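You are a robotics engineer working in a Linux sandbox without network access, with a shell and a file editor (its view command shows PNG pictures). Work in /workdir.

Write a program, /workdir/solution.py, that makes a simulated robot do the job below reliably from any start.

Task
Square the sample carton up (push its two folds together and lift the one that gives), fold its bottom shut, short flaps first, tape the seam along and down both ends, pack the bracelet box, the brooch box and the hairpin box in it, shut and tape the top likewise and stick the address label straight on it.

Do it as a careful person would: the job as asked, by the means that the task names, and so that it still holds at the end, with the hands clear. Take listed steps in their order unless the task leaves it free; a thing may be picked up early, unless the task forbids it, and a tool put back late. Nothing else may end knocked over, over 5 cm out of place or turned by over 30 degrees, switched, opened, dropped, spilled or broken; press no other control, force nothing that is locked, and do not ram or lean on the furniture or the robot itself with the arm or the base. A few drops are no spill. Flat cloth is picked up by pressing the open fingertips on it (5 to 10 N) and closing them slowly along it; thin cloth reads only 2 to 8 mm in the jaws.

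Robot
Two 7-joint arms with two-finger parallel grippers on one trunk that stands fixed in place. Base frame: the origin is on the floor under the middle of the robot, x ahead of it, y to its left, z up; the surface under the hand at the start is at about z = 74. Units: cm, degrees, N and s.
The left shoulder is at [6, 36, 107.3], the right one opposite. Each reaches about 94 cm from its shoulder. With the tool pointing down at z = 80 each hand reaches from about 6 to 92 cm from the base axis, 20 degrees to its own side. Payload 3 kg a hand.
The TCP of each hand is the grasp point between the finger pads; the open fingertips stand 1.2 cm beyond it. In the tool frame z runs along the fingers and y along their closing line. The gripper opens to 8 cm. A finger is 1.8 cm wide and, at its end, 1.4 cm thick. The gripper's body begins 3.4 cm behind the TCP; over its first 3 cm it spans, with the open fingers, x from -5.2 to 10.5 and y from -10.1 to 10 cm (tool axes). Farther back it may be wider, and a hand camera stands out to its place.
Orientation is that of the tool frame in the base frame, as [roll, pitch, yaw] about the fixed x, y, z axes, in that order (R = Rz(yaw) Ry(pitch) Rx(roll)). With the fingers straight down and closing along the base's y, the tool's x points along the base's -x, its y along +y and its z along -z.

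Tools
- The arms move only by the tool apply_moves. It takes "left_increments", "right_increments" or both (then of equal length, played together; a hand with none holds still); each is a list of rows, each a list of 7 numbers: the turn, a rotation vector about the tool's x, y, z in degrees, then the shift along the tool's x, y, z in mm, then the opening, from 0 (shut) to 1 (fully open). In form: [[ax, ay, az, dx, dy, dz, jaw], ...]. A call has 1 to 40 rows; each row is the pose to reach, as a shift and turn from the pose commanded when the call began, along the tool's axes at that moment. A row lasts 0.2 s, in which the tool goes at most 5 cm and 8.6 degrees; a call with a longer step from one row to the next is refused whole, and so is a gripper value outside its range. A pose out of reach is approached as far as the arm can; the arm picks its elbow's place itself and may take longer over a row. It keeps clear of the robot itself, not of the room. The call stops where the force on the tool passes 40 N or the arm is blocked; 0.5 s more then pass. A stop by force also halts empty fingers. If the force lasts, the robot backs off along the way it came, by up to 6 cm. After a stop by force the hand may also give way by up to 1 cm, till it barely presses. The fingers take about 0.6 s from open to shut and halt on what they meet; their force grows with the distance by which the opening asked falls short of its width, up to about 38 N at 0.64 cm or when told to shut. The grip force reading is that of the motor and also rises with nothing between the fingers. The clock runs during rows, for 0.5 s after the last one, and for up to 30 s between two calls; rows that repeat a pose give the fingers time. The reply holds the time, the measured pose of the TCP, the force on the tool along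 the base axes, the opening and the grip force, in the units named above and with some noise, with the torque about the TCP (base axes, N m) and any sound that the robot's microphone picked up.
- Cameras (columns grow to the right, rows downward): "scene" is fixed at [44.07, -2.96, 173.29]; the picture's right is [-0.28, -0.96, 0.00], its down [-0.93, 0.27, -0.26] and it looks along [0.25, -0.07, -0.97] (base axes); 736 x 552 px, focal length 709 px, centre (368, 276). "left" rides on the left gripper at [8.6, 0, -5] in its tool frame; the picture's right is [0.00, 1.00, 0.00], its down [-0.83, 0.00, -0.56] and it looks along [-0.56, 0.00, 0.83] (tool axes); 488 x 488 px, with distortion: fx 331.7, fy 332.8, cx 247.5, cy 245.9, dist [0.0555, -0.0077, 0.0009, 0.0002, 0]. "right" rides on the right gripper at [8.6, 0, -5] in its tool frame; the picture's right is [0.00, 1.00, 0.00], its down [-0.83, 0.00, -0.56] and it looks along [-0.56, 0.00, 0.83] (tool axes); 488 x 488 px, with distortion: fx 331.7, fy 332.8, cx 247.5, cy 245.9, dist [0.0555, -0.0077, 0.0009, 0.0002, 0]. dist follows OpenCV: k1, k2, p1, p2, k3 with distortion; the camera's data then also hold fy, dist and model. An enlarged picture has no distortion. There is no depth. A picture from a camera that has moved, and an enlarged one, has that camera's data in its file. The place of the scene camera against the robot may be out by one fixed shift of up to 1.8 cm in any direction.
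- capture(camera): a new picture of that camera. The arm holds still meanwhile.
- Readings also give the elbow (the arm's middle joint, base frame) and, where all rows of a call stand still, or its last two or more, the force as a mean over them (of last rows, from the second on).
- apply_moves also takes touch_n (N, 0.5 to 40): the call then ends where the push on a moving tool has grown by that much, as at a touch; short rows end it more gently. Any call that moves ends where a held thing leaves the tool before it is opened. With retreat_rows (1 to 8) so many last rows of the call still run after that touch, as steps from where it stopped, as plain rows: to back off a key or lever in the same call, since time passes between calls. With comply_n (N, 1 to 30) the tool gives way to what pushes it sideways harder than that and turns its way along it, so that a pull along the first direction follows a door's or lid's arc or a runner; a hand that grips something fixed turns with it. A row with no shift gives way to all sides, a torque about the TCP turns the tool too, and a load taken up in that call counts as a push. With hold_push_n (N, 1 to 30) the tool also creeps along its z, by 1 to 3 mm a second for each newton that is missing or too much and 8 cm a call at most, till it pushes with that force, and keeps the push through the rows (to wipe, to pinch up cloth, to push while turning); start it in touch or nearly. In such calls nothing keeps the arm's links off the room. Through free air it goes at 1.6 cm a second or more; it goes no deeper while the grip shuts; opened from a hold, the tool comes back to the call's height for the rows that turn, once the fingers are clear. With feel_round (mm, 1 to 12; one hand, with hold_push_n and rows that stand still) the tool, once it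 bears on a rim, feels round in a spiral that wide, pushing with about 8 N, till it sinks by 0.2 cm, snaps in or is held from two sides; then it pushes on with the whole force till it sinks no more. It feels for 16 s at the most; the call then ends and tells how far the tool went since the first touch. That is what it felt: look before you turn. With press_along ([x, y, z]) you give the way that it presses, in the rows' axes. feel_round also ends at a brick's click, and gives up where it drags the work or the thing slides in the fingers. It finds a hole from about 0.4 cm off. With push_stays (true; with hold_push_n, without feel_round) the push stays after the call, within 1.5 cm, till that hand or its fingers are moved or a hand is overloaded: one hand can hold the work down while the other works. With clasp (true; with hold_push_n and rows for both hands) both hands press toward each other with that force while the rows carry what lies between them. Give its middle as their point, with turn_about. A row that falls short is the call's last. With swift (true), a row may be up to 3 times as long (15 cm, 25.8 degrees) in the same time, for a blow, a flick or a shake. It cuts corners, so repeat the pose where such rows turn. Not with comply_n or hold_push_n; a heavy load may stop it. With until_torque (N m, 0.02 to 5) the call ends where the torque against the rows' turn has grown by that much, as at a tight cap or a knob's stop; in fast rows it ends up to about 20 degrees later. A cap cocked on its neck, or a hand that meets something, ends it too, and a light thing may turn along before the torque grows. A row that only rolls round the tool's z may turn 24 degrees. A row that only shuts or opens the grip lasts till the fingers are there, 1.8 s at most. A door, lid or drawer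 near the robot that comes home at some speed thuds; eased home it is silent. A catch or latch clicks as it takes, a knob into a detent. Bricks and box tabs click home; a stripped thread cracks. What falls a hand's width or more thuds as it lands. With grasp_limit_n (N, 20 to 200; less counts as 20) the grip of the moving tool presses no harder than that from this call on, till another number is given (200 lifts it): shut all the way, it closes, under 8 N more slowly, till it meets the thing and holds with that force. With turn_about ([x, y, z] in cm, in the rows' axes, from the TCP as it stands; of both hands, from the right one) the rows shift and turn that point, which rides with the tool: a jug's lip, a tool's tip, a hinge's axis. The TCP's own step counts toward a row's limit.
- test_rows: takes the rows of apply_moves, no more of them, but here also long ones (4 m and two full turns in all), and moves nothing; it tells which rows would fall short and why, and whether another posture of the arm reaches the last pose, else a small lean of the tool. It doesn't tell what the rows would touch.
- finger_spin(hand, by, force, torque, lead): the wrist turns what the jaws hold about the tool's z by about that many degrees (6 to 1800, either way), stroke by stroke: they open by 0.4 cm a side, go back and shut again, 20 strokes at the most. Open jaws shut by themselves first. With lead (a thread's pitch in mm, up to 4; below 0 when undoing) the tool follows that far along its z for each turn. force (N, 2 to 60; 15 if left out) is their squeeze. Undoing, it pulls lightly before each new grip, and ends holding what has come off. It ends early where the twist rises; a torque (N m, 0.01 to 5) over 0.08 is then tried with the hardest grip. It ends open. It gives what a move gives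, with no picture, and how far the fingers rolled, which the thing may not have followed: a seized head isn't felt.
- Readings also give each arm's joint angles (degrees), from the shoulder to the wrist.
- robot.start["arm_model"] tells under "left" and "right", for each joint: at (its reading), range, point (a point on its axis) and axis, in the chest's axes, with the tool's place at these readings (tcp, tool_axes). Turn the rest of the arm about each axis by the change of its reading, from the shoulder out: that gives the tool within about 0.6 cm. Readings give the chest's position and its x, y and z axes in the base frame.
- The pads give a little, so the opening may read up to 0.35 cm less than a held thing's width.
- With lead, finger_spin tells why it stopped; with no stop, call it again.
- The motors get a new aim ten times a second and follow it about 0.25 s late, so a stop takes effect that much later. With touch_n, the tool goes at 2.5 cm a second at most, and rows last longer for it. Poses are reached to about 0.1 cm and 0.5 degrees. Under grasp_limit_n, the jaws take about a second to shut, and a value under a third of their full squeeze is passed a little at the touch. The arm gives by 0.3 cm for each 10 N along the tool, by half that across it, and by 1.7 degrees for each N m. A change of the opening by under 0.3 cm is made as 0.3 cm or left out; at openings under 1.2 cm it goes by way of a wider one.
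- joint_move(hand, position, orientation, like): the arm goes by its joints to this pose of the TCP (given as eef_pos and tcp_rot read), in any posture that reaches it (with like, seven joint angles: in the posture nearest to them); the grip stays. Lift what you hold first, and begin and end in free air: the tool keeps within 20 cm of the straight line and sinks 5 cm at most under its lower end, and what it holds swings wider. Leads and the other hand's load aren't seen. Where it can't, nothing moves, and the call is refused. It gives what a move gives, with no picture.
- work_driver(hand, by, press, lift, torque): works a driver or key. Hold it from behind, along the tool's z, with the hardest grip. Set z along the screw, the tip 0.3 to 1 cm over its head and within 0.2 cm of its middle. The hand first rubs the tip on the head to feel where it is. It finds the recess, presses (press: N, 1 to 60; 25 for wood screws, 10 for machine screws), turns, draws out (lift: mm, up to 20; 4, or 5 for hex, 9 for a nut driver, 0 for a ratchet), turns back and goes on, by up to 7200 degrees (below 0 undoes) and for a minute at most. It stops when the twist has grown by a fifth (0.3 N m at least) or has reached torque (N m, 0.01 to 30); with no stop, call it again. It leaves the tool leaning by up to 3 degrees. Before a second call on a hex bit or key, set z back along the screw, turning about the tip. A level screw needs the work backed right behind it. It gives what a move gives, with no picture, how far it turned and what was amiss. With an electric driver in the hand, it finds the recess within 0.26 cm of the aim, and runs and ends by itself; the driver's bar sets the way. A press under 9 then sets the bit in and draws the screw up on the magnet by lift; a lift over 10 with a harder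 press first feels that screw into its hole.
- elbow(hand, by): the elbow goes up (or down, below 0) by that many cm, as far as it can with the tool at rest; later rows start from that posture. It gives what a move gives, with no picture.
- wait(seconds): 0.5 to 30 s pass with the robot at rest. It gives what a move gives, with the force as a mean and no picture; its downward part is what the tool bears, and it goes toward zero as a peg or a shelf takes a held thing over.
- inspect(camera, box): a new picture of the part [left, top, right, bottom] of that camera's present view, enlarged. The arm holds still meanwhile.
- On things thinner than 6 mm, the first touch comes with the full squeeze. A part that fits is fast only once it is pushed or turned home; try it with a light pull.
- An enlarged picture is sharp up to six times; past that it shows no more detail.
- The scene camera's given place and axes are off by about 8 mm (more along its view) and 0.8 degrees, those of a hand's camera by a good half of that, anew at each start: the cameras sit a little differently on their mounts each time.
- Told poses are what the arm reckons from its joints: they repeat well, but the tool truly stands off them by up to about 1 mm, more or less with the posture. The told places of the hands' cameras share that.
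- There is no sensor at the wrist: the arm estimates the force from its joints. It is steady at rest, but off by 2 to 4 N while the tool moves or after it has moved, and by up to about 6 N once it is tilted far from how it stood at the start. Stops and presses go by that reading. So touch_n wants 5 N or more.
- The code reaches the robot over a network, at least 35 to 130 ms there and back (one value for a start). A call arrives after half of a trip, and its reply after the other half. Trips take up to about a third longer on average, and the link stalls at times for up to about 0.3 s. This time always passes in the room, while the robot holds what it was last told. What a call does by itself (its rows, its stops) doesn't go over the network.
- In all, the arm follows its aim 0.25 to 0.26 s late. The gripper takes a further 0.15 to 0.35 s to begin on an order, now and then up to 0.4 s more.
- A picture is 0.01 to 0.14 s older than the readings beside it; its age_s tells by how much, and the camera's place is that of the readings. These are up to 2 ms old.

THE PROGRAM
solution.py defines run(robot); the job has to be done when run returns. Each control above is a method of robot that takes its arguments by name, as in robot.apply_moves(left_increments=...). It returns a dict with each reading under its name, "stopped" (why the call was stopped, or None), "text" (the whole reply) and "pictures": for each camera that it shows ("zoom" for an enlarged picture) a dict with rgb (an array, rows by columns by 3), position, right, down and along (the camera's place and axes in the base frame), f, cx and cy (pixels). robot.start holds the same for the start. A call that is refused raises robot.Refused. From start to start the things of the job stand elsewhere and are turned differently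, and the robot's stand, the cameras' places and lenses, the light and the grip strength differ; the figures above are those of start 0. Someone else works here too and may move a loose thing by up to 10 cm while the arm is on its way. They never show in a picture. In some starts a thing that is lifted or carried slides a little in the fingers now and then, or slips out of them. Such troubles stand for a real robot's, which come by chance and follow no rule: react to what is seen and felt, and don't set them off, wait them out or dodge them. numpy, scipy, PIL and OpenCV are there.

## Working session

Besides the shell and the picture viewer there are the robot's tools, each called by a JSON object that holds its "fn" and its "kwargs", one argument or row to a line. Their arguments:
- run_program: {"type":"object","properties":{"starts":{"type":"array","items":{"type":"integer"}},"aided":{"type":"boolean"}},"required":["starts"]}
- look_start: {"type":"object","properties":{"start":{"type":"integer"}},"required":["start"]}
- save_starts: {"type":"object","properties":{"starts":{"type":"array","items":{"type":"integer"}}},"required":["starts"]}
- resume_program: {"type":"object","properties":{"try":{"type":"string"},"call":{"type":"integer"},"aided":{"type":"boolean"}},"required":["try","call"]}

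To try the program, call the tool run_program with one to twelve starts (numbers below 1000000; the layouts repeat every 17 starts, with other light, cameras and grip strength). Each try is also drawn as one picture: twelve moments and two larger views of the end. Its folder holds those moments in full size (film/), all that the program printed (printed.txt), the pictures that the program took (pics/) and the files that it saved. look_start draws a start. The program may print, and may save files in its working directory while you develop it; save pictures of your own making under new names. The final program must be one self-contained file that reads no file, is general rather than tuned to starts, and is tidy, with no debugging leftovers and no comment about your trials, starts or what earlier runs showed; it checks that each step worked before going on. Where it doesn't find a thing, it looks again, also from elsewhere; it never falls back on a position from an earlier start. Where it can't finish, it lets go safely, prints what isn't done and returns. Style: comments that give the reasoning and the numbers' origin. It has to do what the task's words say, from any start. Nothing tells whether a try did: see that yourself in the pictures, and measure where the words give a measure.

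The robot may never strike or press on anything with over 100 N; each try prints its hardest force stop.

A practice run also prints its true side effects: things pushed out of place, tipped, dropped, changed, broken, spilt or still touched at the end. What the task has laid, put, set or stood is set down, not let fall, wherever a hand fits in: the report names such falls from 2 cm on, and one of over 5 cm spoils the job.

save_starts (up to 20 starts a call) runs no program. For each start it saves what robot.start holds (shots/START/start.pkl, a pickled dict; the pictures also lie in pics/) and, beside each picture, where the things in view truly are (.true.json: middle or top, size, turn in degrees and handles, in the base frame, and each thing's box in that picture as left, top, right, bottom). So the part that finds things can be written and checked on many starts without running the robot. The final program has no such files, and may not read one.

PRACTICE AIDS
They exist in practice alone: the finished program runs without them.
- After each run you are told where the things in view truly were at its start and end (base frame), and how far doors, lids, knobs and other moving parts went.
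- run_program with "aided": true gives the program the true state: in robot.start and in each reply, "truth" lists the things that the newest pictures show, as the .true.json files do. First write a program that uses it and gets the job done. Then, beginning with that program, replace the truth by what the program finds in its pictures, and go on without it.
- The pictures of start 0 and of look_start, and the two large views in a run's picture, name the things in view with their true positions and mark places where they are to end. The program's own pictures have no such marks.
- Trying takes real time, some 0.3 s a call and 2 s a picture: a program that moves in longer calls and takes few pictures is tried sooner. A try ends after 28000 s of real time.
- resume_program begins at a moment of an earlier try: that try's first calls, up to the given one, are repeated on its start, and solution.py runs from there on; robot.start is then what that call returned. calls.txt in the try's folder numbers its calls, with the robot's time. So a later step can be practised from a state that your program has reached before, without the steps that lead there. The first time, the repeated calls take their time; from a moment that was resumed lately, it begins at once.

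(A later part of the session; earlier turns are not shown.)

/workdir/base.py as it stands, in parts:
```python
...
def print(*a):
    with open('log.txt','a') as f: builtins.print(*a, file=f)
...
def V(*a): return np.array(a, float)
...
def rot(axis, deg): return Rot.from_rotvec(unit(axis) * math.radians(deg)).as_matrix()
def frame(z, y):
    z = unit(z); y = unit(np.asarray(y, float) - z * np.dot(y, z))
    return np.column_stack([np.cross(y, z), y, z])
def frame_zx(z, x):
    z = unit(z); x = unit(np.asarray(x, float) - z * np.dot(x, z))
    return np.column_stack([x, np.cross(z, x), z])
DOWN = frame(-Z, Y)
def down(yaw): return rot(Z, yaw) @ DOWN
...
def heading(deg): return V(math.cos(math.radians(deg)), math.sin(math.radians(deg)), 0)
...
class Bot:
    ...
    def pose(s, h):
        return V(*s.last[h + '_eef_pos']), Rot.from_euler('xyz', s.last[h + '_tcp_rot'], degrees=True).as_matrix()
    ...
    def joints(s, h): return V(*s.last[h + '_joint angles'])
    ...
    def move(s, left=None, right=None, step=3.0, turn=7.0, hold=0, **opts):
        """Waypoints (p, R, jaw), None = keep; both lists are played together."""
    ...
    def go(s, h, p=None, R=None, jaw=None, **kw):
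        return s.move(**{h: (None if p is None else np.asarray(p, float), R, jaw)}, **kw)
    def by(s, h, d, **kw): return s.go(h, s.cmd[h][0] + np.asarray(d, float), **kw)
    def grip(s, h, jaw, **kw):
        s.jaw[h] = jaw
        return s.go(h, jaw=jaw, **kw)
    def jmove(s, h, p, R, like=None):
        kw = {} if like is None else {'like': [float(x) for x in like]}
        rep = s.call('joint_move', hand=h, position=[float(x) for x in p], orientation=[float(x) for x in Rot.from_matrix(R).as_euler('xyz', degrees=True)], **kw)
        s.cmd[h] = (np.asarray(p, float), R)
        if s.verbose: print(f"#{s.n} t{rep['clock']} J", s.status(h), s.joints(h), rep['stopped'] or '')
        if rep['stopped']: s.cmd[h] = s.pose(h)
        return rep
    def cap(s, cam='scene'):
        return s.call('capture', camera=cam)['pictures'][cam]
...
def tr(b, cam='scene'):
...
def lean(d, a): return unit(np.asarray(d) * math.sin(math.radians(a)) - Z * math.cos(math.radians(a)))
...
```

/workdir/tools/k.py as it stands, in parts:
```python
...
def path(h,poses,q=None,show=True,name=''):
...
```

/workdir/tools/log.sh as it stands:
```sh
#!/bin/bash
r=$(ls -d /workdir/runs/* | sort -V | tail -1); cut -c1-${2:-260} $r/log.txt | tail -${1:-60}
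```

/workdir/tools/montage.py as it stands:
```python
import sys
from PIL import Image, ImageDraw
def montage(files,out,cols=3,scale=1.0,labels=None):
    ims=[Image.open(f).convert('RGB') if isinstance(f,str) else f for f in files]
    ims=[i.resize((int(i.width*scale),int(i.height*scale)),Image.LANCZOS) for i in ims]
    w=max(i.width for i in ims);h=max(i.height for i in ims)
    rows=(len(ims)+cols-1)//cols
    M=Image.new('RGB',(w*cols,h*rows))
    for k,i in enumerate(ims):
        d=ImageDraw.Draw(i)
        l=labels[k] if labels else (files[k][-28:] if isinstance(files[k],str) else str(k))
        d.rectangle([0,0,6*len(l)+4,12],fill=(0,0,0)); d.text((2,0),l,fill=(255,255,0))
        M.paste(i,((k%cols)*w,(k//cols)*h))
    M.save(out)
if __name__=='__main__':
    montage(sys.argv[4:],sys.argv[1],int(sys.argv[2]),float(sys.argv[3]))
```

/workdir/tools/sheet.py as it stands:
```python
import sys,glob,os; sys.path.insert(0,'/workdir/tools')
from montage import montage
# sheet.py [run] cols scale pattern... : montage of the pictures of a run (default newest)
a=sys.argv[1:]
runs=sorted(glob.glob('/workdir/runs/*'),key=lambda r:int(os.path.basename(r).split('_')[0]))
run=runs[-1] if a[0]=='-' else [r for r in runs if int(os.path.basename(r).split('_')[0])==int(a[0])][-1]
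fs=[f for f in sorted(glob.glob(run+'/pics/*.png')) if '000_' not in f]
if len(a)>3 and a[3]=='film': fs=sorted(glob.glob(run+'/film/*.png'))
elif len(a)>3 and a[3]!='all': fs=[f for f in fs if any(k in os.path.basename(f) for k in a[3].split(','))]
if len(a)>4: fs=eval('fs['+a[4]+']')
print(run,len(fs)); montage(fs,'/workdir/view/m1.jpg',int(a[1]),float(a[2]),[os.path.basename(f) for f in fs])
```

```bash
cd /workdir
cat > pipe.py <<'E'
from base import *
TABLE=74.0
def split(h,R):
    """tilt (rotation vector) and yaw of a tool frame, yaw unwrapped into the wrist's range"""
    z=R[:,2]; ax=np.cross(-Z,z); s=np.linalg.norm(ax)
    tilt=ax/s*math.atan2(s,-z[2]) if s>1e-9 else np.zeros(3)
    x=Rot.from_rotvec(-tilt).as_matrix()@R[:,0]
    yaw=math.degrees(math.atan2(-x[1],-x[0]))
    lo=-265 if h=='left' else -95
    return tilt,(yaw-lo)%360+lo
def arcs(h,p0,R0,p1,R1):
    (t0,y0),(t1,y1)=split(h,R0),split(h,R1)
    n=max(1,math.ceil((abs(y1-y0)+math.degrees(np.linalg.norm(t1-t0)))/30))
    return [(p0+(p1-p0)*k/n,Rot.from_rotvec(t0+(t1-t0)*k/n).as_matrix()@down(y0+(y1-y0)*k/n)) for k in range(1,n+1)]
def fly(b,high,**goals):
    ways={}
    for h,(p,R,*j) in goals.items():
        p0,R0=b.cmd[h]; p=np.asarray(p,float)
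        a=V(p0[0],p0[1],max(p0[2],high)); e=V(p[0],p[1],max(p[2],high))
        mid=arcs(h,a,R0,e,R)
        ways[h]=[(a,R0),mid,(p,R),j[0] if j else None]
    n=max(len(w[1]) for w in ways.values())
    out={h:[w[0]]+[(*q,w[3]) for q in w[1]+[w[1][-1]]*(n-len(w[1]))]+[w[2]] for h,w in ways.items()}
    return b.move(**out,step=4.5,turn=8)
class Stop(Exception): pass
def ok(rep):
    if rep['stopped']: raise Stop(rep['stopped'])
    return rep
def hd(v): return math.degrees(math.atan2(v[1],v[0]))
def flat(v): return V(v[0],v[1],0)
PARK={'left':V(45,30,104),'right':V(45,-45,104)}
def park(b,*hs,high=104):
    ok(fly(b,high,**{h:(PARK[h],DOWN) for h in hs}))
def home(b,h):
    b.jmove(h,PARK[h],DOWN,like=[0,0,0,135,0,50,0])
def see_flat(b):
    tr(b); c=b.truth['sample carton']; h=heading(c['yaw'])
    return flat(c['centre'])+7.5*h,h
FLAT=V(57,-18,0)
def drag(b):
    for k in range(3):
        F,h=see_flat(b)
        if np.linalg.norm(F-FLAT)<2 and abs(hd(h)+90)<5: return F,h
        ok(fly(b,84,right=(F+3*h+78*Z,down(hd(h)+90),1)))
        b.by('right',-3*Z,touch_n=6,step=0.5)
        z=b.cmd['right'][0][2]-0.25
        b.go('right',V(*b.cmd['right'][0][:2],z))
        ok(b.go('right',FLAT-3*Y+z*Z,down(0),step=1,turn=2))
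        park(b,'right',high=84)
    return see_flat(b)
def squeeze(b,F,h):
    e=np.cross(Z,h); R=frame(-Z,e)
    Rl=R if R[:,0]@h<0 else frame(-Z,-e)
    ok(fly(b,90,left=(F-21.3*h+79*Z,Rl,0.6),right=(F+21.3*h+80*Z,Rl,0.6)))
    ok(b.move(left=(F-21.3*h+75.25*Z,),right=(F+21.3*h+76*Z,),step=1))
    b.move(left=(F-18*h+75.25*Z,),right=(F+18*h+76*Z,),step=0.3,touch_n=8)
    mid=flat(b.pose('left')[0]+b.pose('right')[0])/2
    L=mid-18.5*h+TABLE*Z
    def right(th,sq,dz):
        t=math.radians(th); return (L+22*h+0.36*Z+15*(math.cos(t)*h+math.sin(t)*Z)+(0.8-sq+0.36*math.sin(t))*h+dz*Z,Rl)
    def left(th,sq,al):
        R=rot(np.cross(h,Z),al)@Rl; a=math.radians(al)
        return (L-(0.36*math.sin(math.radians(th))+0.8*math.cos(a)+0.9*math.sin(a)-sq)*h+(0.05+1.2*math.cos(a)+0.6*math.sin(a))*Z,R)
    tab=((2,.8,0,1.12),(6,.8,0,1.12),(14,.8,0,1.1),(22,.4,0,1.0),(35,0.25,5,0.7),(45,0.25,12,0.5),(55,0.25,20,0.3),(68,0.25,21,0.3))
    ok(b.move(right=right(2,.8,1.12),left=left(2,.8,0),step=0.3,hold=2))
    ok(b.move(right=[right(th,sq,dz) for th,sq,al,dz in tab[1:]],left=[left(th,sq,al) for th,sq,al,dz in tab[1:]],step=0.6,turn=2,hold=2)); tr(b,None)
    ok(b.move(right=[right(th,-0.3,1.0) for th in (55,45,35,25)]+[right(20,-2,1.0)],step=0.7))
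    ok(b.move(left=(b.cmd['left'][0]-2*h+10*Z,),right=(b.cmd['right'][0]+10*Z,)))
    return L,h
C=V(55,-10,0); AX=heading(-60); NX=np.cross(Z,AX)
def stand(b,L,h):
    e=np.cross(Z,h); ax=np.cross(e,Z)
    park(b,'right',high=95); tr(b)
    R0=down(hd(h)); tilt=lambda a: rot(ax,a)@R0
    edge=flat(L)+19*h-12.3*e
    ok(fly(b,95,left=(edge-2*e+80.4*Z,tilt(45),1)))
    ok(b.go('left',edge+3.3*e+80.4*Z,step=1)); tr(b,None)
    ok(b.move(left=[(edge+3.3*e+84*Z,tilt(55),0.5),(edge+3.0*e+87*Z,tilt(60),0.2)],step=1,turn=3)); tr(b,None)
    b.grip('left',0,hold=3); tr(b); b.cap('left')
    goal=C+7.68*NX-6*AX
    ok(b.move(left=[(edge+8*e+97*Z,tilt(30)),(goal+101*Z,down(hd(AX)))],step=2,turn=4)); tr(b,None)
    b.go('left',goal+94*Z,touch_n=5,step=0.5); tr(b,None); print(b.truth['back bottom flap'],b.truth['back wall'])
    b.grip('left',0.25,hold=2); ok(b.by('left',7*Z)); park(b,'left'); tr(b); print(b.truth['back bottom flap'],b.truth['back wall'])
E
cat > solution.py <<'E'
import sys; sys.path.insert(0,'/workdir')
from pipe import *
def run(robot):
    b = Bot(robot)
    try:
        park(b,'left','right')
        F,h=drag(b)
        L,h=squeeze(b,F,h)
        stand(b,L,h)
    except Stop as e: print('STOP',e); tr(b)
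E
```

```text
(no output)
```

{"fn": "run_program", "kwargs": {
  "starts": [4],
  "aided": true
}}

```text
start 4: the program ran to its end; ended at 62 s after 29 calls; force stops 0; side effects: none; picture: runs/031_start4/film.png
truly, at the start (base frame, cm): sample carton middle [66.5, -14.0, 74.2], turned -93.0 degrees; bracelet box middle [68.0, 6.8, 75.6], turned 150.0 degrees; sample carton inside top [62.3, -13.8, 81.8], turned -93.0 degrees; brooch box middle [51.8, 11.8, 75.8], turned -61.0 degrees; hairpin box middle [51.0, 26.4, 75.5], turned 151.0 degrees; address label middle [78.5, 17.6, 81.5], turned -98.0 degrees; sample carton back bottom flap middle [57.1, -28.5, 75.1], turned to 0.0 degrees (shut 90.0, open 0.0); sample carton front bottom flap middle [57.9, -13.5, 74.2], turned to 0.0 degrees (shut 90.0, open 0.0); sample carton left bottom flap middle [58.5, -10.1, 74.8], turned to 0.0 degrees (shut 90.0, open 0.0); sample carton back wall middle [65.7, -29.0, 75.1], turned to 178.0 degrees (shut 90.0, open 0.0); sample carton left wall middle [66.7, -10.5, 74.8], turned to 2.0 degrees (shut 90.0, open 0.0); sample carton back top flap middle [74.3, -29.5, 75.1], turned to 0.0 degrees (shut 90.0, open 0.0); label feeder middle [81.0, 17.2, 77.7], turned -98.0 degrees; sample carton front top flap middle [75.2, -14.5, 74.2], turned to 0.0 degrees (shut 90.0, open 0.0); sample carton left top flap middle [75.0, -11.0, 74.8], turned to 0.0 degrees (shut 90.0, open 0.0); blue tape gun middle [68.7, -51.2, 76.9], turned 13.0 degrees
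truly, at the end (base frame, cm): sample carton middle [48.7, 1.6, 86.4], turned -60.0 degrees; bracelet box middle [68.0, 6.8, 75.6], turned 150.0 degrees; sample carton inside top [55.4, 5.5, 90.6], turned -60.0 degrees; brooch box middle [50.7, 12.5, 75.8], turned -73.0 degrees; hairpin box middle [51.0, 26.4, 75.5], turned 151.0 degrees; address label middle [78.5, 17.6, 81.5], turned -98.0 degrees; sample carton left bottom flap middle [49.8, 7.4, 94.6], turned to 0.0 degrees (shut 90.0, open 0.0); sample carton left wall middle [49.8, 7.4, 86.4], turned to 27.9 degrees (shut 90.0, open 0.0); sample carton front bottom flap middle [48.7, 1.6, 95.0], turned to 0.0 degrees (shut 90.0, open 0.0); sample carton left top flap middle [49.8, 7.5, 78.2], turned to -0.5 degrees (shut 90.0, open 0.0); sample carton right bottom flap middle [60.7, -11.9, 94.6], turned to -0.0 degrees (shut 90.0, open 0.0); blue tape gun middle [68.7, -51.2, 76.9], turned 13.0 degrees; sample carton front top flap middle [48.8, 1.7, 77.8], turned to 1.4 degrees (shut 90.0, open 0.0); sample carton right wall middle [60.7, -11.9, 86.4], turned to 27.9 degrees (shut 90.0, open 0.0); sample carton back bottom flap middle [61.8, -6.1, 95.0], turned to -0.1 degrees (shut 90.0, open 0.0); sample carton back wall middle [61.8, -6.1, 86.4], turned to 152.1 degrees (shut 90.0, open 0.0)
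truly, parts that move: sample carton back bottom flap turns from 90 (shut) to 0 (open) degrees: 0 at the start, -6.5 to 0 on the way, -0.1 at the end; sample carton front bottom flap turns from 90 (shut) to 0 (open) degrees: 0 at the start, 0 to 0 on the way, 0 at the end; sample carton left bottom flap turns from 90 (shut) to 0 (open) degrees: 0 at the start, 0 to 0 on the way, 0 at the end; sample carton back wall turns from 90 (shut) to 0 (open) degrees: 178 at the start, 112.5 to 178 on the way, 152.1 at the end; sample carton left wall turns from 90 (shut) to 0 (open) degrees: 2 at the start, 2 to 67.5 on the way, 27.9 at the end; sample carton back top flap turns from 90 (shut) to 0 (open) degrees: 0 at the start, 0 to 0 on the way, -0 at the end; sample carton front top flap turns from 90 (shut) to 0 (open) degrees: 0 at the start, 0 to 2.3 on the way, 1.4 at the end; sample carton left top flap turns from 90 (shut) to 0 (open) degrees: 0 at the start, -1.2 to 0 on the way, -0.5 at the end
```

```bash
cd /workdir && tools/log.sh 60 220; python3 tools/sheet.py - 4 0.5 film
```

```text
#1 t2.4 L [45.0 30.0 104.0] e0.0/0 F[0 1 0] w8.0/0 R [44.9 -45.0 104.0] e0.1/0 F[0 1 -0] w8.0/0 
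   T C[66.5, -14.0, 74.2] y-93.0 t0 in[62.3, -13.8, 81.8] -93.0 bb=0 bt=0 bw=178
#3 t5.4 R [65.9 -24.5 78.0] e0.0/0 F[0 1 -0] w8.0/0 
#4 t6.9 R [65.9 -24.4 76.5] e1.5/0 F[-0 1 0] w8.0/0 row 5 (right hand): the force on the tool changed by as much as was asked; the 
#5 t7.7 R [65.9 -24.4 76.5] e0.2/0 F[-2 0 4] w8.0/0 
#6 t10.2 R [57.1 -21.1 76.4] e0.2/0 F[3 -1 5] w8.0/0 
#7 t13.1 R [45.0 -45.1 103.9] e0.2/0 F[1 1 -1] w8.0/0 
   T C[57.6, -10.7, 74.2] y-91.0 t0 in[53.4, -10.7, 81.8] -91.0 bb=0 bt=0 bw=178
#9 t17.1 L [57.8 3.0 79.0] e0.1/0 F[1 0 -0] w4.8/0 R [57.1 -39.5 80.0] e0.1/0 F[1 -0 -1] w4.8/0 
#10 t18.5 L [57.7 3.0 75.2] e0.1/0 F[1 -0 -0] w4.8/0 R [57.2 -39.5 76.0] e0.1/0 F[-0 -0 -0] w4.8/0 
#11 t20.9 L [57.7 1.1 75.2] e1.3/0 F[-1 2 -1] w4.8/0 R [57.2 -37.6 76.0] e1.4/0 F[-1 -1 -2] w4.8/0 row 9 (right hand): the force on the tool changed by as much as was asked; the 
#12 t22.4 L [58.0 1.1 75.2] e0.9/1 F[-1 17 4] w4.8/0 R [57.1 -37.6 76.0] e0.8/0 F[0 -17 -1] w4.8/0 
#13 t29.8 L [57.9 1.7 75.4] e0.4/0 F[-2 7 4] w4.8/0 R [57.4 -28.6 89.2] e0.7/0 F[-0 -8 11] w4.8/0 
   T C[57.5, -10.6, 74.5] y-91.0 t2 in[53.3, -10.7, 82.1] -91.0 bb=0 bt=0 bw=112 fb=0 ft=0 lb=0 lt=0 lw=68
#14 t34.7 R [57.1 -38.8 80.5] e0.0/0 F[2 2 1] w4.8/0 
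#15 t36.1 L [57.9 3.4 85.4] e0.0/0 F[-0 0 1] w4.8/0 R [57.0 -38.8 90.4] e0.1/0 F[-0 1 -2] w4.8/0 
#16 t39.6 R [45.0 -45.1 104.0] e0.1/0 F[-1 1 -1] w4.8/0 
   T C[57.4, -10.9, 74.2] y-91.0 t0 in[53.2, -10.8, 81.8] -91.0 bb=0 bt=0 bw=159 fb=0 ft=0 lb=0 lt=0 lw=21
#18 t43.3 L [43.1 -18.6 80.5] e0.1/0 F[-1 -1 2] w8.0/0 
#19 t45.0 L [48.5 -18.6 80.4] e0.1/0 F[-2 -1 3] w8.0/0 
   T C[57.4, -10.9, 74.2] y-91.0 t0 in[53.2, -10.8, 81.8] -91.0 bb=0 bt=0 bw=159 fb=0 ft=0 lb=0 lt=0 lw=21
#20 t47.2 L [48.2 -18.6 87.1] e0.1/0 F[-2 -1 2] w1.6/0 
   T C[56.3, -11.2, 77.1] y-89.0 t14 in[54.1, -11.3, 85.6] -89.0 bb=-0 bt=0 bw=153 fb=0 ft=0 lb=0 lt=0 lw=27
#21 t49.0 L [48.2 -18.6 87.0] e0.1/0 F[-1 -1 2] w0.3/28 
   T C[56.1, -10.2, 78.7] y-91.0 t23 in[55.2, -10.2, 87.4] -91.0 bb=-6 bt=0 bw=166 fb=0 ft=2 lb=0 lt=-1 lw=14 rb=-0
#24 t53.4 L [58.7 -1.0 101.1] e0.1/0 F[1 1 -0] w0.3/28 
   T C[48.7, 1.4, 90.3] y-60.0 t88 in[55.2, 5.1, 94.8] -60.0 bb=-2 bt=0 bw=151 fb=0 ft=1 lb=0 lw=29 rb=-0 rt=0 rw=29
#25 t56.0 L [58.8 -1.0 97.0] e3.1/0 F[-0 1 1] w0.3/28 row 10 (left hand): the force on the tool changed by as much as was asked; the 
   T C[48.7, 1.5, 86.5] y-60.0 t90 in[55.4, 5.4, 90.8] -60.0 bb=-0 bt=-0 bw=152 fb=0 ft=1 lb=0 lw=28 rb=-0 rt=0 rw=28
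{'name': 'sample carton back bottom flap', 'centre': [61.8, -6.2, 95.1], 'handles': [[63.6, -9.3, 98.0]], 'moves': 'turns', 'axis': [0.5, -0.86, -0.01], 'pivot': [61.8, -6.2, 91.3], 'now': -0.1, 'shut_open': [90.0, 0.0]}
#26 t57.5 L [58.7 -0.9 97.0] e0.0/0 F[-0 1 1] w2.0/0 
#27 t58.7 L [58.7 -1.0 104.1] e0.1/0 F[1 -1 0] w2.0/0 
#28 t61.4 L [45.0 30.1 104.1] e0.1/0 F[1 0 1] w2.0/0 
   T C[48.7, 1.6, 86.4] y-60.0 t90 in[55.4, 5.5, 90.6] -60.0 bb=-0 bw=152 fb=0 ft=1 lb=0 lt=-0 lw=28 rb=-0 rw=28
{'name': 'sample carton back bottom flap', 'centre': [61.8, -6.1, 95.0], 'handles': [[63.6, -9.2, 98.0]], 'moves': 'turns', 'axis': [0.5, -0.87, 0.0], 'pivot': [61.8, -6.1, 91.2], 'now': -0.1, 'shut_open': [90.0, 0.0]} {
/workdir/runs/031_start4 12
```

View /workdir/view/m1.jpg

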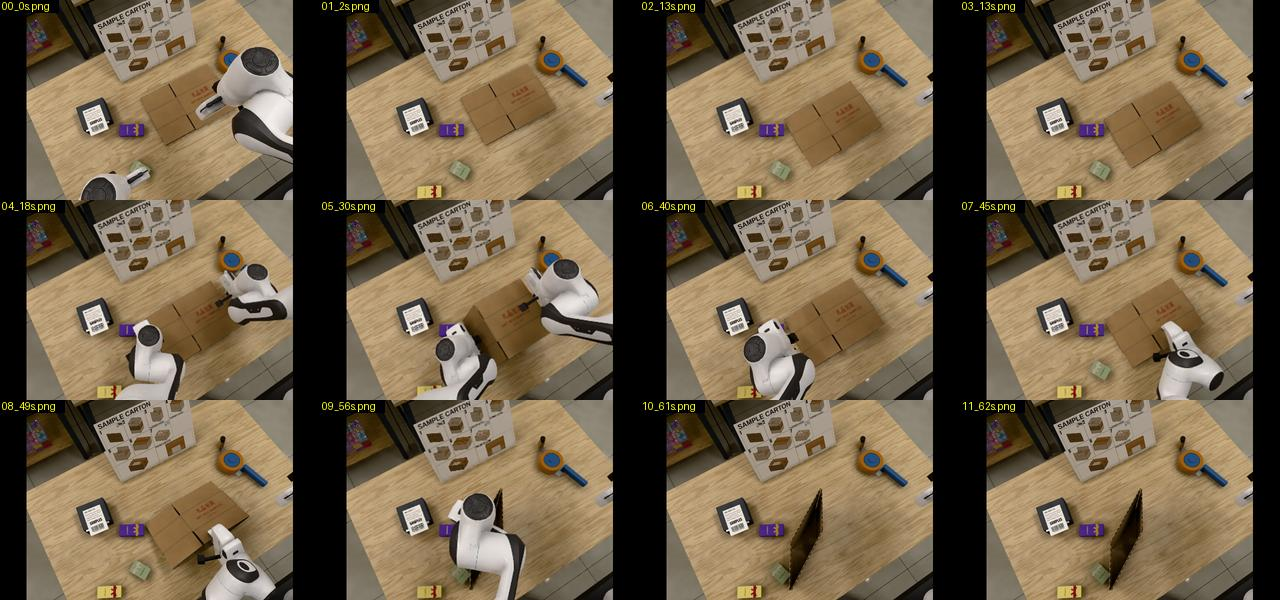

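```bash
cd /workdir && cat >> pipe.py <<'E'
def push(m,le): return frame_zx(lean(m,le),-Z)
def square(b,c,a,th0):
    n=np.cross(Z,a); G=c+7.68*n+2*a
    R=frame_zx(lean(-a,25),Z)
    ok(fly(b,104,right=(G+102*Z+2*a,R,0.3))); ok(b.go('right',G+97.0*Z,step=1)); b.grip('right',0,hold=3); tr(b,None)
    H=c+7.5*n-11*a
    def wall(th,out=0):
        t=math.radians(th); d=-a*math.cos(t)-n*math.sin(t); m=a*math.sin(t)-n*math.cos(t)
        return (H+7.2*d-(1.8+out)*m+89*Z,push(m,60),1)
    ok(fly(b,106,left=wall(th0,3.5)))
    ok(b.move(left=[wall(th) for th in np.linspace(th0,70,5)],step=1,turn=3)); tr(b,None)
    ok(b.move(left=[wall(th) for th in (80,90,100,108)],step=1,turn=3)); tr(b,None)
    ok(b.move(left=[wall(th) for th in (100,90)],step=1,turn=3)); tr(b)
def short(b,hand,c,m,top,side=0*X):
    P=c-11*m+top*Z+side
    for o,dz,le in ((-1.8,-0.5,62),(-1.8,4,65),(0.8,3.6,65),(2.0,2.0,65),(2.0,0.6,55),(2.0,0.2,52),(1.8,-0.3,48)):
        ok(b.go(hand,P+o*m+dz*Z,push(m,le),1,step=0.7,turn=3)); tr(b,None)
def fence(b,hand,c,m,top):
    P=c-11*m+top*Z
    ok(b.move(**{hand:[(P+1.5*m+3.5*Z,push(m,50)),(P-3*m+3*Z,),(P-3*m-2*Z,),(P-1.8*m-2*Z,)]},step=1.5)); tr(b,None)
E
cat > solution.py <<'E'
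import sys; sys.path.insert(0,'/workdir')
from pipe import *
def run(robot):
    b = Bot(robot)
    try:
        tr(b); f=b.truth['back bottom flap']; a=heading(b.truth['sample carton']['yaw']); c=flat(f['pivot'])-7.5*np.cross(Z,a)
        square(b,c,a,28)
        short(b,'left',c,a,91.2,0.4*np.cross(Z,a)); tr(b)
        fence(b,'left',c,a,91.2)
        b.grip('right',0.3,hold=2); b.by('right',7*Z); 
        ok(fly(b,104,right=(c+14.5*a+91*Z,push(-a,62),1))); print(b.joints('right'),b.joints('left')); tr(b)
        short(b,'right',c,-a,91.2); fence(b,'right',c,-a,91.2); tr(b)
    except Stop as e: print('STOP',e); tr(b)
E
```

```text
(no output)
```

{"fn": "resume_program", "kwargs": {
  "try": "031_start4",
  "call": 29,
  "aided": true
}}

```text
start 4: the program ran to its end; ended at 119 s after 31 calls; force stops 0; side effects: sample carton right is still touched; sample carton left is still touched; picture: runs/032_start4/film.png
truly, at the start (base frame, cm): sample carton middle [66.5, -14.0, 74.2], turned -93.0 degrees; bracelet box middle [68.0, 6.8, 75.6], turned 150.0 degrees; sample carton inside top [62.3, -13.8, 81.8], turned -93.0 degrees; brooch box middle [51.8, 11.8, 75.8], turned -61.0 degrees; hairpin box middle [51.0, 26.4, 75.5], turned 151.0 degrees; address label middle [78.5, 17.6, 81.5], turned -98.0 degrees; sample carton back bottom flap middle [57.1, -28.5, 75.1], turned to 0.0 degrees (shut 90.0, open 0.0); sample carton front bottom flap middle [57.9, -13.5, 74.2], turned to 0.0 degrees (shut 90.0, open 0.0); sample carton left bottom flap middle [58.5, -10.1, 74.8], turned to 0.0 degrees (shut 90.0, open 0.0); sample carton back wall middle [65.7, -29.0, 75.1], turned to 178.0 degrees (shut 90.0, open 0.0); sample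 carton left wall middle [66.7, -10.5, 74.8], turned to 2.0 degrees (shut 90.0, open 0.0); sample carton back top flap middle [74.3, -29.5, 75.1], turned to 0.0 degrees (shut 90.0, open 0.0); label feeder middle [81.0, 17.2, 77.7], turned -98.0 degrees; sample carton front top flap middle [75.2, -14.5, 74.2], turned to 0.0 degrees (shut 90.0, open 0.0); sample carton left top flap middle [75.0, -11.0, 74.8], turned to 0.0 degrees (shut 90.0, open 0.0); blue tape gun middle [68.7, -51.2, 76.9], turned 13.0 degrees
truly, at the end (base frame, cm): sample carton middle [48.9, -13.6, 86.4], turned -58.0 degrees; bracelet box middle [68.0, 6.8, 75.6], turned 150.0 degrees; sample carton inside top [55.3, -9.4, 90.6], turned -58.0 degrees; brooch box middle [50.7, 12.5, 75.8], turned -73.0 degrees; hairpin box middle [51.0, 26.4, 75.5], turned 151.0 degrees; address label middle [78.5, 17.6, 81.5], turned -98.0 degrees; sample carton left wall middle [49.5, -0.3, 86.4], turned to 87.4 degrees (shut 90.0, open 0.0); sample carton right wall middle [61.5, -19.2, 86.4], turned to 87.4 degrees (shut 90.0, open 0.0); sample carton right bottom flap middle [59.6, -15.9, 91.2], turned to 85.1 degrees (shut 90.0, open 0.0); sample carton left bottom flap middle [51.2, -3.1, 92.7], turned to 59.9 degrees (shut 90.0, open 0.0); sample carton left top flap middle [49.5, -0.2, 78.2], turned to -0.5 degrees (shut 90.0, open 0.0); sample carton right top flap middle [61.5, -19.1, 78.2], turned to 0.4 degrees (shut 90.0, open 0.0); sample carton back wall middle [62.2, -5.9, 86.4], turned to 92.6 degrees (shut 90.0, open 0.0); sample carton front bottom flap middle [48.8, -13.6, 95.0], turned to -1.0 degrees (shut 90.0, open 0.0); sample carton back bottom flap middle [62.2, -5.8, 95.0],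 turned to -1.0 degrees (shut 90.0, open 0.0); sample carton front top flap middle [48.9, -13.5, 77.8], turned to 0.5 degrees (shut 90.0, open 0.0)
truly, parts that move: sample carton back bottom flap turns from 90 (shut) to 0 (open) degrees: 0 at the start, -6.5 to 0.3 on the way, -1 at the end; sample carton front bottom flap turns from 90 (shut) to 0 (open) degrees: 0 at the start, -2.3 to 0 on the way, -1 at the end; sample carton left bottom flap turns from 90 (shut) to 0 (open) degrees: 0 at the start, 0 to 118.8 on the way, 59.9 at the end; sample carton back wall turns from 90 (shut) to 0 (open) degrees: 178 at the start, 72.7 to 178 on the way, 92.6 at the end; sample carton left wall turns from 90 (shut) to 0 (open) degrees: 2 at the start, 2 to 107.3 on the way, 87.4 at the end; sample carton back top flap turns from 90 (shut) to 0 (open) degrees: 0 at the start, 0 to 0.7 on the way, 0.6 at the end; sample carton front top flap turns from 90 (shut) to 0 (open) degrees: 0 at the start, 0 to 2.3 on the way, 0.5 at the end; sample carton left top flap turns from 90 (shut) to 0 (open) degrees: 0 at the start, -1.2 to 0 on the way, -0.5 at the end
```

```bash
cd /workdir && tools/log.sh 60 200; python3 tools/sheet.py - 4 0.5 film
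```

```text
   T C[48.7, 1.6, 86.4] y-60.0 t90 in[55.4, 5.5, 90.6] -60.0 bb=-0 bw=152 fb=0 ft=1 lb=0 lt=-0 lw=28 rb=-0 rw=28
#2 t65.1 R [63.9 -9.6 102.2] e0.2/0 F[2 0 -2] w2.4/0 
#3 t66.8 R [62.9 -7.8 97.0] e0.1/0 F[1 0 0] w2.4/0 
#4 t69.3 R [63.0 -7.8 97.1] e0.1/0 F[0 -0 2] w0.3/28 
   T C[48.8, 1.7, 86.4] y-60.0 t90 in[55.5, 5.5, 90.6] -60.0 bb=0 bt=-0 bw=152 fb=0 ft=1 lb=0 lw=28 rb=-0 rt=0 rw=28
#5 t75.1 L [53.0 11.7 89.0] e0.0/0 F[0 0 2] w8.0/0 
#6 t79.7 L [48.9 4.0 88.9] e0.1/0 F[-1 4 4] w8.0/0 
   T C[46.7, -8.7, 86.4] y-59.0 t90 in[53.3, -4.8, 90.6] -59.0 bb=-0 bt=-0 bw=111 fb=0 ft=1 lb=0 lt=-0 lw=69 rb=-0 rw=69
#7 t84.2 L [50.1 -0.7 89.0] e0.1/0 F[-3 4 3] w8.0/0 
   T C[51.6, -17.4, 86.4] y-59.0 t90 in[58.2, -13.5, 90.6] -59.0 bb=-0 bt=0 bw=73 fb=0 ft=1 lb=0 lt=-0 lw=107 rb=-0 rw=107
#8 t86.1 L [49.1 1.4 89.0] e0.1/0 F[-3 2 5] w8.0/0 
   T C[48.6, -13.7, 86.4] y-60.0 t90 in[55.2, -9.8, 90.6] -60.0 bb=-0 bt=0 bw=91 fb=0 ft=1 lb=0 lt=-0 lw=89
#10 t87.3 L [49.1 1.5 90.6] e0.1/0 F[-2 3 4] w8.0/0 
   T C[48.6, -13.7, 86.4] y-59.0 t90 in[55.2, -9.8, 90.6] -59.0 bb=-0 bt=0 bw=91 fb=0 ft=1 lb=0 lt=-0 lw=89
#11 t89.3 L [49.2 1.4 95.1] e0.1/1 F[-2 0 3] w8.0/0 
   T C[48.5, -13.5, 86.4] y-59.0 t90 in[55.1, -9.6, 90.6] -59.0 bb=-0 bt=0 bw=91 fb=0 ft=1 lb=2 lt=-0 lw=89
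#12 t90.7 L [50.4 -0.5 94.8] e0.3/1 F[-6 8 9] w8.0/0 
   T C[48.8, -14.1, 86.4] y-59.0 t90 in[55.4, -10.2, 90.6] -59.0 bb=-0 bt=0 bw=90 fb=0 ft=1 lb=26 lt=-0 lw=90
#13 t91.8 L [51.1 -1.8 93.3] e0.2/0 F[-1 3 13] w8.0/0 
   T C[48.8, -14.1, 86.4] y-59.0 t90 in[55.4, -10.2, 90.6] -59.0 bb=-0 bt=0 bw=90 fb=0 ft=1 lb=68 lt=-0 lw=90
#14 t93.2 L [51.1 -1.9 92.0] e0.2/1 F[-1 -1 12] w8.0/0 
   T C[48.8, -14.0, 86.4] y-59.0 t90 in[55.4, -10.1, 90.7] -59.0 bb=-0 bt=0 bw=90 fb=0 ft=1 lb=100 lt=-0 lw=90
#15 t93.9 L [51.1 -2.0 91.6] e0.2/0 F[-3 0 10] w8.0/0 
   T C[48.6, -13.6, 86.4] y-59.0 t90 in[55.2, -9.7, 90.6] -59.0 bb=-0 bt=0 bw=91 fb=0 ft=1 lb=108 lt=-0 lw=89
#16 t94.9 L [51.0 -1.7 91.2] e0.3/1 F[-3 1 11] w8.0/0 
   T C[48.5, -13.6, 86.4] y-59.0 t90 in[55.1, -9.7, 90.6] -59.0 bb=-0 bt=0 bw=91 fb=0 ft=1 lb=119 lt=-0 lw=89
   T C[48.5, -13.6, 86.4] y-59.0 t90 in[55.1, -9.7, 90.6] -59.0 bb=-0 bt=0 bw=91 fb=0 ft=1 lb=119 lt=-0 lw=89 rt=0
#18 t97.9 L [48.9 1.3 89.1] e0.1/0 F[-3 4 3] w8.0/0 
   T C[48.6, -13.7, 86.4] y-59.0 t90 in[55.2, -9.8, 90.6] -59.0 bb=-0 bt=0 bw=91 fb=-0 ft=1 lb=60 lt=-0 lw=89 rt=0
#19 t99.5 R [62.9 -7.8 97.0] e0.0/0 F[1 -1 -2] w2.4/0 
#20 t100.6 R [62.9 -7.8 104.0] e0.0/0 F[1 0 -3] w2.4/0 
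#21 t106.8 R [62.5 -22.4 91.0] e0.1/0 F[2 -0 -2] w8.0/0 
[ -14.8   38.7   15.5   96.5   41.1   86.2 -138. ] [ 103.5   28.8  -64.1  137.7  130.    39.4 -127.4]
   T C[48.6, -13.8, 86.4] y-58.0 t90 in[55.1, -9.7, 90.6] -58.0 bb=-0 bw=93 fb=-1 ft=1 lb=60 lt=-0 lw=87 rb=-0 rt=0 rw=87
#23 t108.0 R [61.7 -20.9 90.7] e0.0/0 F[4 -2 -3] w8.0/0 
   T C[48.4, -13.8, 86.4] y-57.0 t90 in[54.9, -9.6, 90.6] -57.0 bb=-0 bt=0 bw=93 fb=-1 lb=60 lt=-0 lw=87 rb=-0 rt=0 rw=87
#24 t110.0 R [61.6 -20.9 95.2] e0.1/0 F[4 -0 -2] w8.0/0 
   T C[48.5, -13.8, 86.4] y-57.0 t90 in[54.9, -9.6, 90.6] -57.0 bb=-0 bt=0 bw=94 fb=-1 lb=60 lt=-0 lw=86 rb=1 rt=0 rw=86
#25 t111.3 R [60.6 -19.0 94.9] e0.4/0 F[7 -7 1] w8.0/0 
   T C[48.5, -13.5, 86.4] y-56.0 t90 in[54.9, -9.2, 90.6] -56.0 bb=-0 bt=0 bw=94 fb=-2 lb=60 lt=-0 lw=86 rb=25 rt=0 rw=86
#26 t112.5 R [59.9 -17.7 93.7] e0.5/0 F[5 -3 10] w8.0/0 
   T C[48.5, -13.5, 86.4] y-56.0 t90 in[54.9, -9.2, 90.6] -56.0 bb=-2 bt=1 bw=94 fb=-2 lb=60 lt=-0 lw=86 rb=61 rt=0 rw=86
#27 t113.8 R [59.8 -17.6 92.3] e0.5/0 F[2 -0 8] w8.0/0 
   T C[48.9, -13.5, 86.5] y-58.0 t90 in[55.4, -9.5, 90.7] -58.0 bb=-2 bw=93 fb=-1 ft=1 lb=60 lt=-0 lw=87 rb=93 rt=0 rw=87
#28 t114.6 R [59.8 -17.6 91.7] e0.3/0 F[3 -0 6] w8.0/0 
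   T C[48.9, -13.5, 86.5] y-58.0 t90 in[55.4, -9.4, 90.7] -58.0 bb=-1 bw=93 fb=-1 ft=1 lb=60 lt=-0 lw=87 rb=104 rt=0 rw=87
#29 t115.5 R [59.9 -17.7 91.3] e0.5/1 F[2 1 8] w8.0/0 
   T C[48.9, -13.5, 86.4] y-58.0 t90 in[55.4, -9.4, 90.7] -58.0 bb=-1 bw=93 fb=-1 ft=0 lb=60 lt=-0 lw=87 rb=115 rt=0 rw=87
#30 t118.5 R [61.7 -21.0 89.2] e0.0/0 F[3 -2 -2] w8.0/0 
   T C[48.9, -13.6, 86.4] y-58.0 t90 in[55.3, -9.4, 90.6] -58.0 bb=-1 bw=93 fb=-1 ft=0 lb=60 lt=-0 lw=87 rb=85 rt=0 rw=87
   T C[48.9, -13.6, 86.4] y-58.0 t90 in[55.3, -9.4, 90.6] -58.0 bb=-1 bt=1 bw=93 fb=-1 ft=0 lb=60 lt=-0 lw=87 rb=85 rw=87
/workdir/runs/032_start4 12
```

View /workdir/view/m1.jpg

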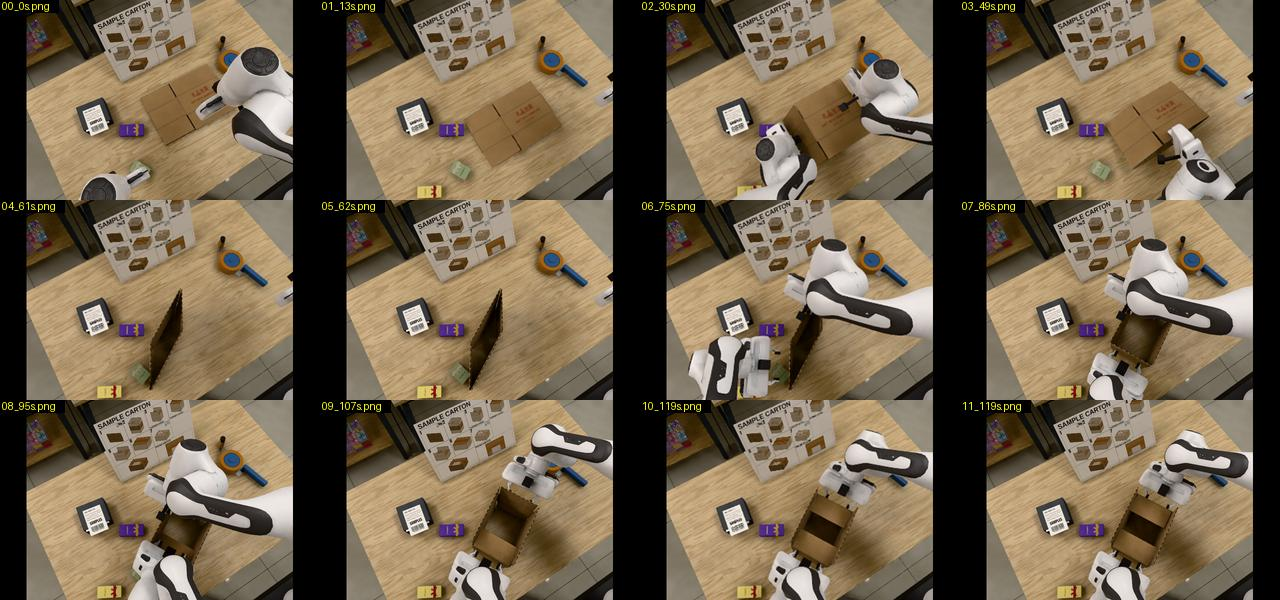

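```bash
cd /workdir && for r in 024 025 026 027; do echo == $r; grep -E '^ +T' runs/${r}_start4/log.txt | sed 's/.*\] -[0-9.]* //' | tr '\n' '|' | sed 's/bb=-*[0-9]* //g; s/fb=-*[0-9]* //g; s/lb=-*[0-9]* //g; s/rb=-*[0-9]* //g;s/rw=[0-9]*//g; s/bw=[0-9]* //g'; echo; done
```

```text
== 024
bt=0 ft=-1 lt=55 lw=86 rt=1 |bt=0 ft=-1 lt=55 lw=86 rt=1 |bt=0 ft=-1 lt=55 lw=86 rt=1 |bt=0 ft=-1 lt=55 lw=86 rt=1 |bt=0 ft=-1 lt=55 lw=86 rt=1 |bt=0 ft=-1 lt=55 lw=86 rt=1 |bt=0 ft=-2 lt=55 lw=86 rt=1 |bt=0 ft=-2 lt=55 lw=86 rt=1 |bt=0 ft=-2 lt=55 lw=86 rt=1 |bt=0 ft=-2 lt=55 lw=86 rt=1 |bt=0 ft=-2 lt=55 lw=86 rt=1 |bt=0 ft=-2 lt=55 lw=86 rt=1 |bt=0 ft=-2 lt=55 lw=86 rt=1 |bt=-2 ft=-8 lt=51 lw=84 rt=1 |bt=-3 ft=-20 lt=51 lw=83 rt=1 |bt=-3 ft=-36 lt=51 lw=83 rt=1 |bt=-3 ft=-36 lt=51 lw=83 rt=1 |bt=-3 ft=-38 lt=51 lw=83 rt=1 |bt=-3 ft=-42 lt=51 lw=83 rt=1 |bt=-2 ft=-50 lt=51 lw=83 rt=1 |bt=-2 ft=-50 lt=51 lw=83 rt=1 |bt=-2 ft=-40 lt=51 lw=83 rt=1 |
== 025
bt=0 ft=-1 lt=55 lw=86 rt=1 |bt=0 ft=-1 lt=55 lw=86 rt=1 |bt=0 ft=-1 lt=55 lw=86 rt=1 |bt=3 ft=3 lt=55 lw=89 rt=1 |bt=4 ft=6 lt=55 lw=91 rt=1 |bt=3 ft=6 lt=55 lw=91 rt=1 |bt=1 ft=8 lt=55 lw=92 rt=1 |   T C[55.0, -11.5, 86.4] y-82.0 t90 bt=1 ft=8 lt=55 lw=92 rt=1 |
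== 026
bt=0 ft=-0 lt=101 lw=88 rt=1 |bt=0 ft=-0 lt=111 lw=90 rt=1 |bt=0 ft=-0 lt=123 lw=90 rt=1 |bt=0 ft=-0 lt=133 lw=90 rt=1 |bt=0 ft=-0 lt=134 lw=90 rt=1 |
== 027
bt=0 ft=-0 lt=133 lw=90 rt=1 |bt=0 ft=-0 lt=90 lw=87 rt=1 |bt=0 ft=-0 lt=90 lw=87 rt=1 |bt=0 ft=-0 lt=101 lw=87 rt=1 |bt=0 ft=-0 lt=125 lw=87 rt=1 |bt=0 ft=-0 lt=137 lw=86 rt=1 |bt=0 ft=-0 lt=143 lw=86 rt=1 |bt=-0 ft=-0 lt=143 lw=86 rt=1 |bt=-0 ft=-0 lt=143 lw=86 rt=1 |bt=0 ft=-0 lt=155 lw=84 rt=1 |bt=0 ft=-0 lt=172 lw=85 rt=1 |bt=0 ft=-0 lt=172 lw=87 rt=1 |bt=0 ft=-0 lt=172 lw=87 rt=1 |bt=0 ft=-0 lt=161 lw=82 rt=1 |
```

```bash
cd /workdir && cat >> pipe.py <<'E'
def crease_pose(c,m,n,top,inner,dz,gap=None,skew=12):
    """inner: how far in from the wall the inner finger's face stands"""
    gap=gap or min(8,2*inner+0.6)
    x=rot(Z,skew if np.cross(-n,-m)[2]>0 else -skew)@(-n)
    return (c-11*m+(inner-gap/2)*m+(top+dz)*Z,frame_zx(lean(m,8),x),gap/8)
E
cat > solution.py <<'E'
import sys; sys.path.insert(0,'/workdir')
from pipe import *
def run(robot):
    b = Bot(robot)
    try:
        tr(b); a=heading(b.truth['sample carton']['yaw']); n=np.cross(Z,a); c=flat(b.truth['inside']['top'])
        ok(b.move(left=(b.cmd['left'][0]-3*a,),right=(b.cmd['right'][0]+3*a,)))
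        both=lambda inner,dz,gap=None,skew=12: dict(left=crease_pose(c,a,n,91.2,inner,dz,gap,skew),right=crease_pose(c,-a,n,91.2,inner,dz,gap,skew))
        ok(fly(b,100,**both(2.4,6,8))); tr(b)
        for seq in ([(2.4,-2,8)],[(2.4,-2,8),(1.3,-2,None)],[(2.4,-2,8),(1.3,-2,None),(0.6,-2,None)]):
            for s in seq: ok(b.move(**both(*s),step=1,hold=3)); tr(b,None)
            ok(b.move(**both(2.6,-2,8),step=1,hold=3))
            ok(b.move(**both(2.6,5,8),step=1,hold=3)); tr(b)
    except Stop as e: print('STOP',e); tr(b)
E
tail -1 runs/032_start4/calls.txt
```

```text
60 118.6 s capture
```

{"fn": "resume_program", "kwargs": {
  "try": "032_start4",
  "call": 60,
  "aided": true
}}

```text
start 4: the program ran to its end; ended at 150 s after 19 calls; force stops 0; side effects: none; picture: runs/033_start4/film.png
truly, at the start (base frame, cm): sample carton middle [66.5, -14.0, 74.2], turned -93.0 degrees; bracelet box middle [68.0, 6.8, 75.6], turned 150.0 degrees; sample carton inside top [62.3, -13.8, 81.8], turned -93.0 degrees; brooch box middle [51.8, 11.8, 75.8], turned -61.0 degrees; hairpin box middle [51.0, 26.4, 75.5], turned 151.0 degrees; address label middle [78.5, 17.6, 81.5], turned -98.0 degrees; sample carton back bottom flap middle [57.1, -28.5, 75.1], turned to 0.0 degrees (shut 90.0, open 0.0); sample carton front bottom flap middle [57.9, -13.5, 74.2], turned to 0.0 degrees (shut 90.0, open 0.0); sample carton left bottom flap middle [58.5, -10.1, 74.8], turned to 0.0 degrees (shut 90.0, open 0.0); sample carton back wall middle [65.7, -29.0, 75.1], turned to 178.0 degrees (shut 90.0, open 0.0); sample carton left wall middle [66.7, -10.5, 74.8], turned to 2.0 degrees (shut 90.0, open 0.0); sample carton back top flap middle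 [74.3, -29.5, 75.1], turned to 0.0 degrees (shut 90.0, open 0.0); label feeder middle [81.0, 17.2, 77.7], turned -98.0 degrees; sample carton front top flap middle [75.2, -14.5, 74.2], turned to 0.0 degrees (shut 90.0, open 0.0); sample carton left top flap middle [75.0, -11.0, 74.8], turned to 0.0 degrees (shut 90.0, open 0.0); blue tape gun middle [68.7, -51.2, 76.9], turned 13.0 degrees
truly, at the end (base frame, cm): sample carton middle [49.1, -14.2, 86.4], turned -54.0 degrees; bracelet box middle [68.0, 6.8, 75.6], turned 150.0 degrees; sample carton inside top [55.3, -9.7, 90.6], turned -54.0 degrees; brooch box middle [50.7, 12.5, 75.8], turned -73.0 degrees; hairpin box middle [51.0, 26.4, 75.5], turned 151.0 degrees; address label middle [78.5, 17.6, 81.5], turned -98.0 degrees; sample carton right bottom flap middle [62.0, -18.9, 87.2], turned to 163.9 degrees (shut 90.0, open 0.0); sample carton right wall middle [62.5, -19.8, 86.4], turned to 80.8 degrees (shut 90.0, open 0.0); sample carton left bottom flap middle [49.9, -2.6, 87.2], turned to 163.8 degrees (shut 90.0, open 0.0); sample carton left wall middle [49.4, -1.7, 86.4], turned to 80.8 degrees (shut 90.0, open 0.0); sample carton back bottom flap middle [62.8, -7.2, 95.0], turned to -1.0 degrees (shut 90.0, open 0.0); sample carton front bottom flap middle [49.0, -14.3, 95.0], turned to -1.0 degrees (shut 90.0, open 0.0); sample carton back wall middle [62.8, -7.3, 86.4], turned to 99.2 degrees (shut 90.0, open 0.0); sample carton right top flap middle [62.5, -19.8, 78.2], turned to 0.4 degrees (shut 90.0, open 0.0); sample carton left top flap middle [49.4, -1.6, 78.2], turned to -0.5 degrees (shut 90.0, open 0.0); sample carton back top flap middle [62.7, -7.3, 77.8], turned to 1.1 degrees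 (shut 90.0, open 0.0)
truly, parts that move: sample carton back bottom flap turns from 90 (shut) to 0 (open) degrees: 0 at the start, -2.5 to 0.3 on the way, -1 at the end; sample carton front bottom flap turns from 90 (shut) to 0 (open) degrees: 0 at the start, -2.3 to 0 on the way, -1 at the end; sample carton left bottom flap turns from 90 (shut) to 0 (open) degrees: 0 at the start, 0 to 163.9 on the way, 163.8 at the end; sample carton back wall turns from 90 (shut) to 0 (open) degrees: 178 at the start, 72.7 to 178 on the way, 99.2 at the end; sample carton left wall turns from 90 (shut) to 0 (open) degrees: 2 at the start, 2 to 107.3 on the way, 80.8 at the end; sample carton back top flap turns from 90 (shut) to 0 (open) degrees: 0 at the start, 0 to 1.1 on the way, 1.1 at the end; sample carton front top flap turns from 90 (shut) to 0 (open) degrees: 0 at the start, -0.1 to 1.4 on the way, 0.1 at the end; sample carton left top flap turns from 90 (shut) to 0 (open) degrees: 0 at the start, -0.5 to 0 on the way, -0.5 at the end
```

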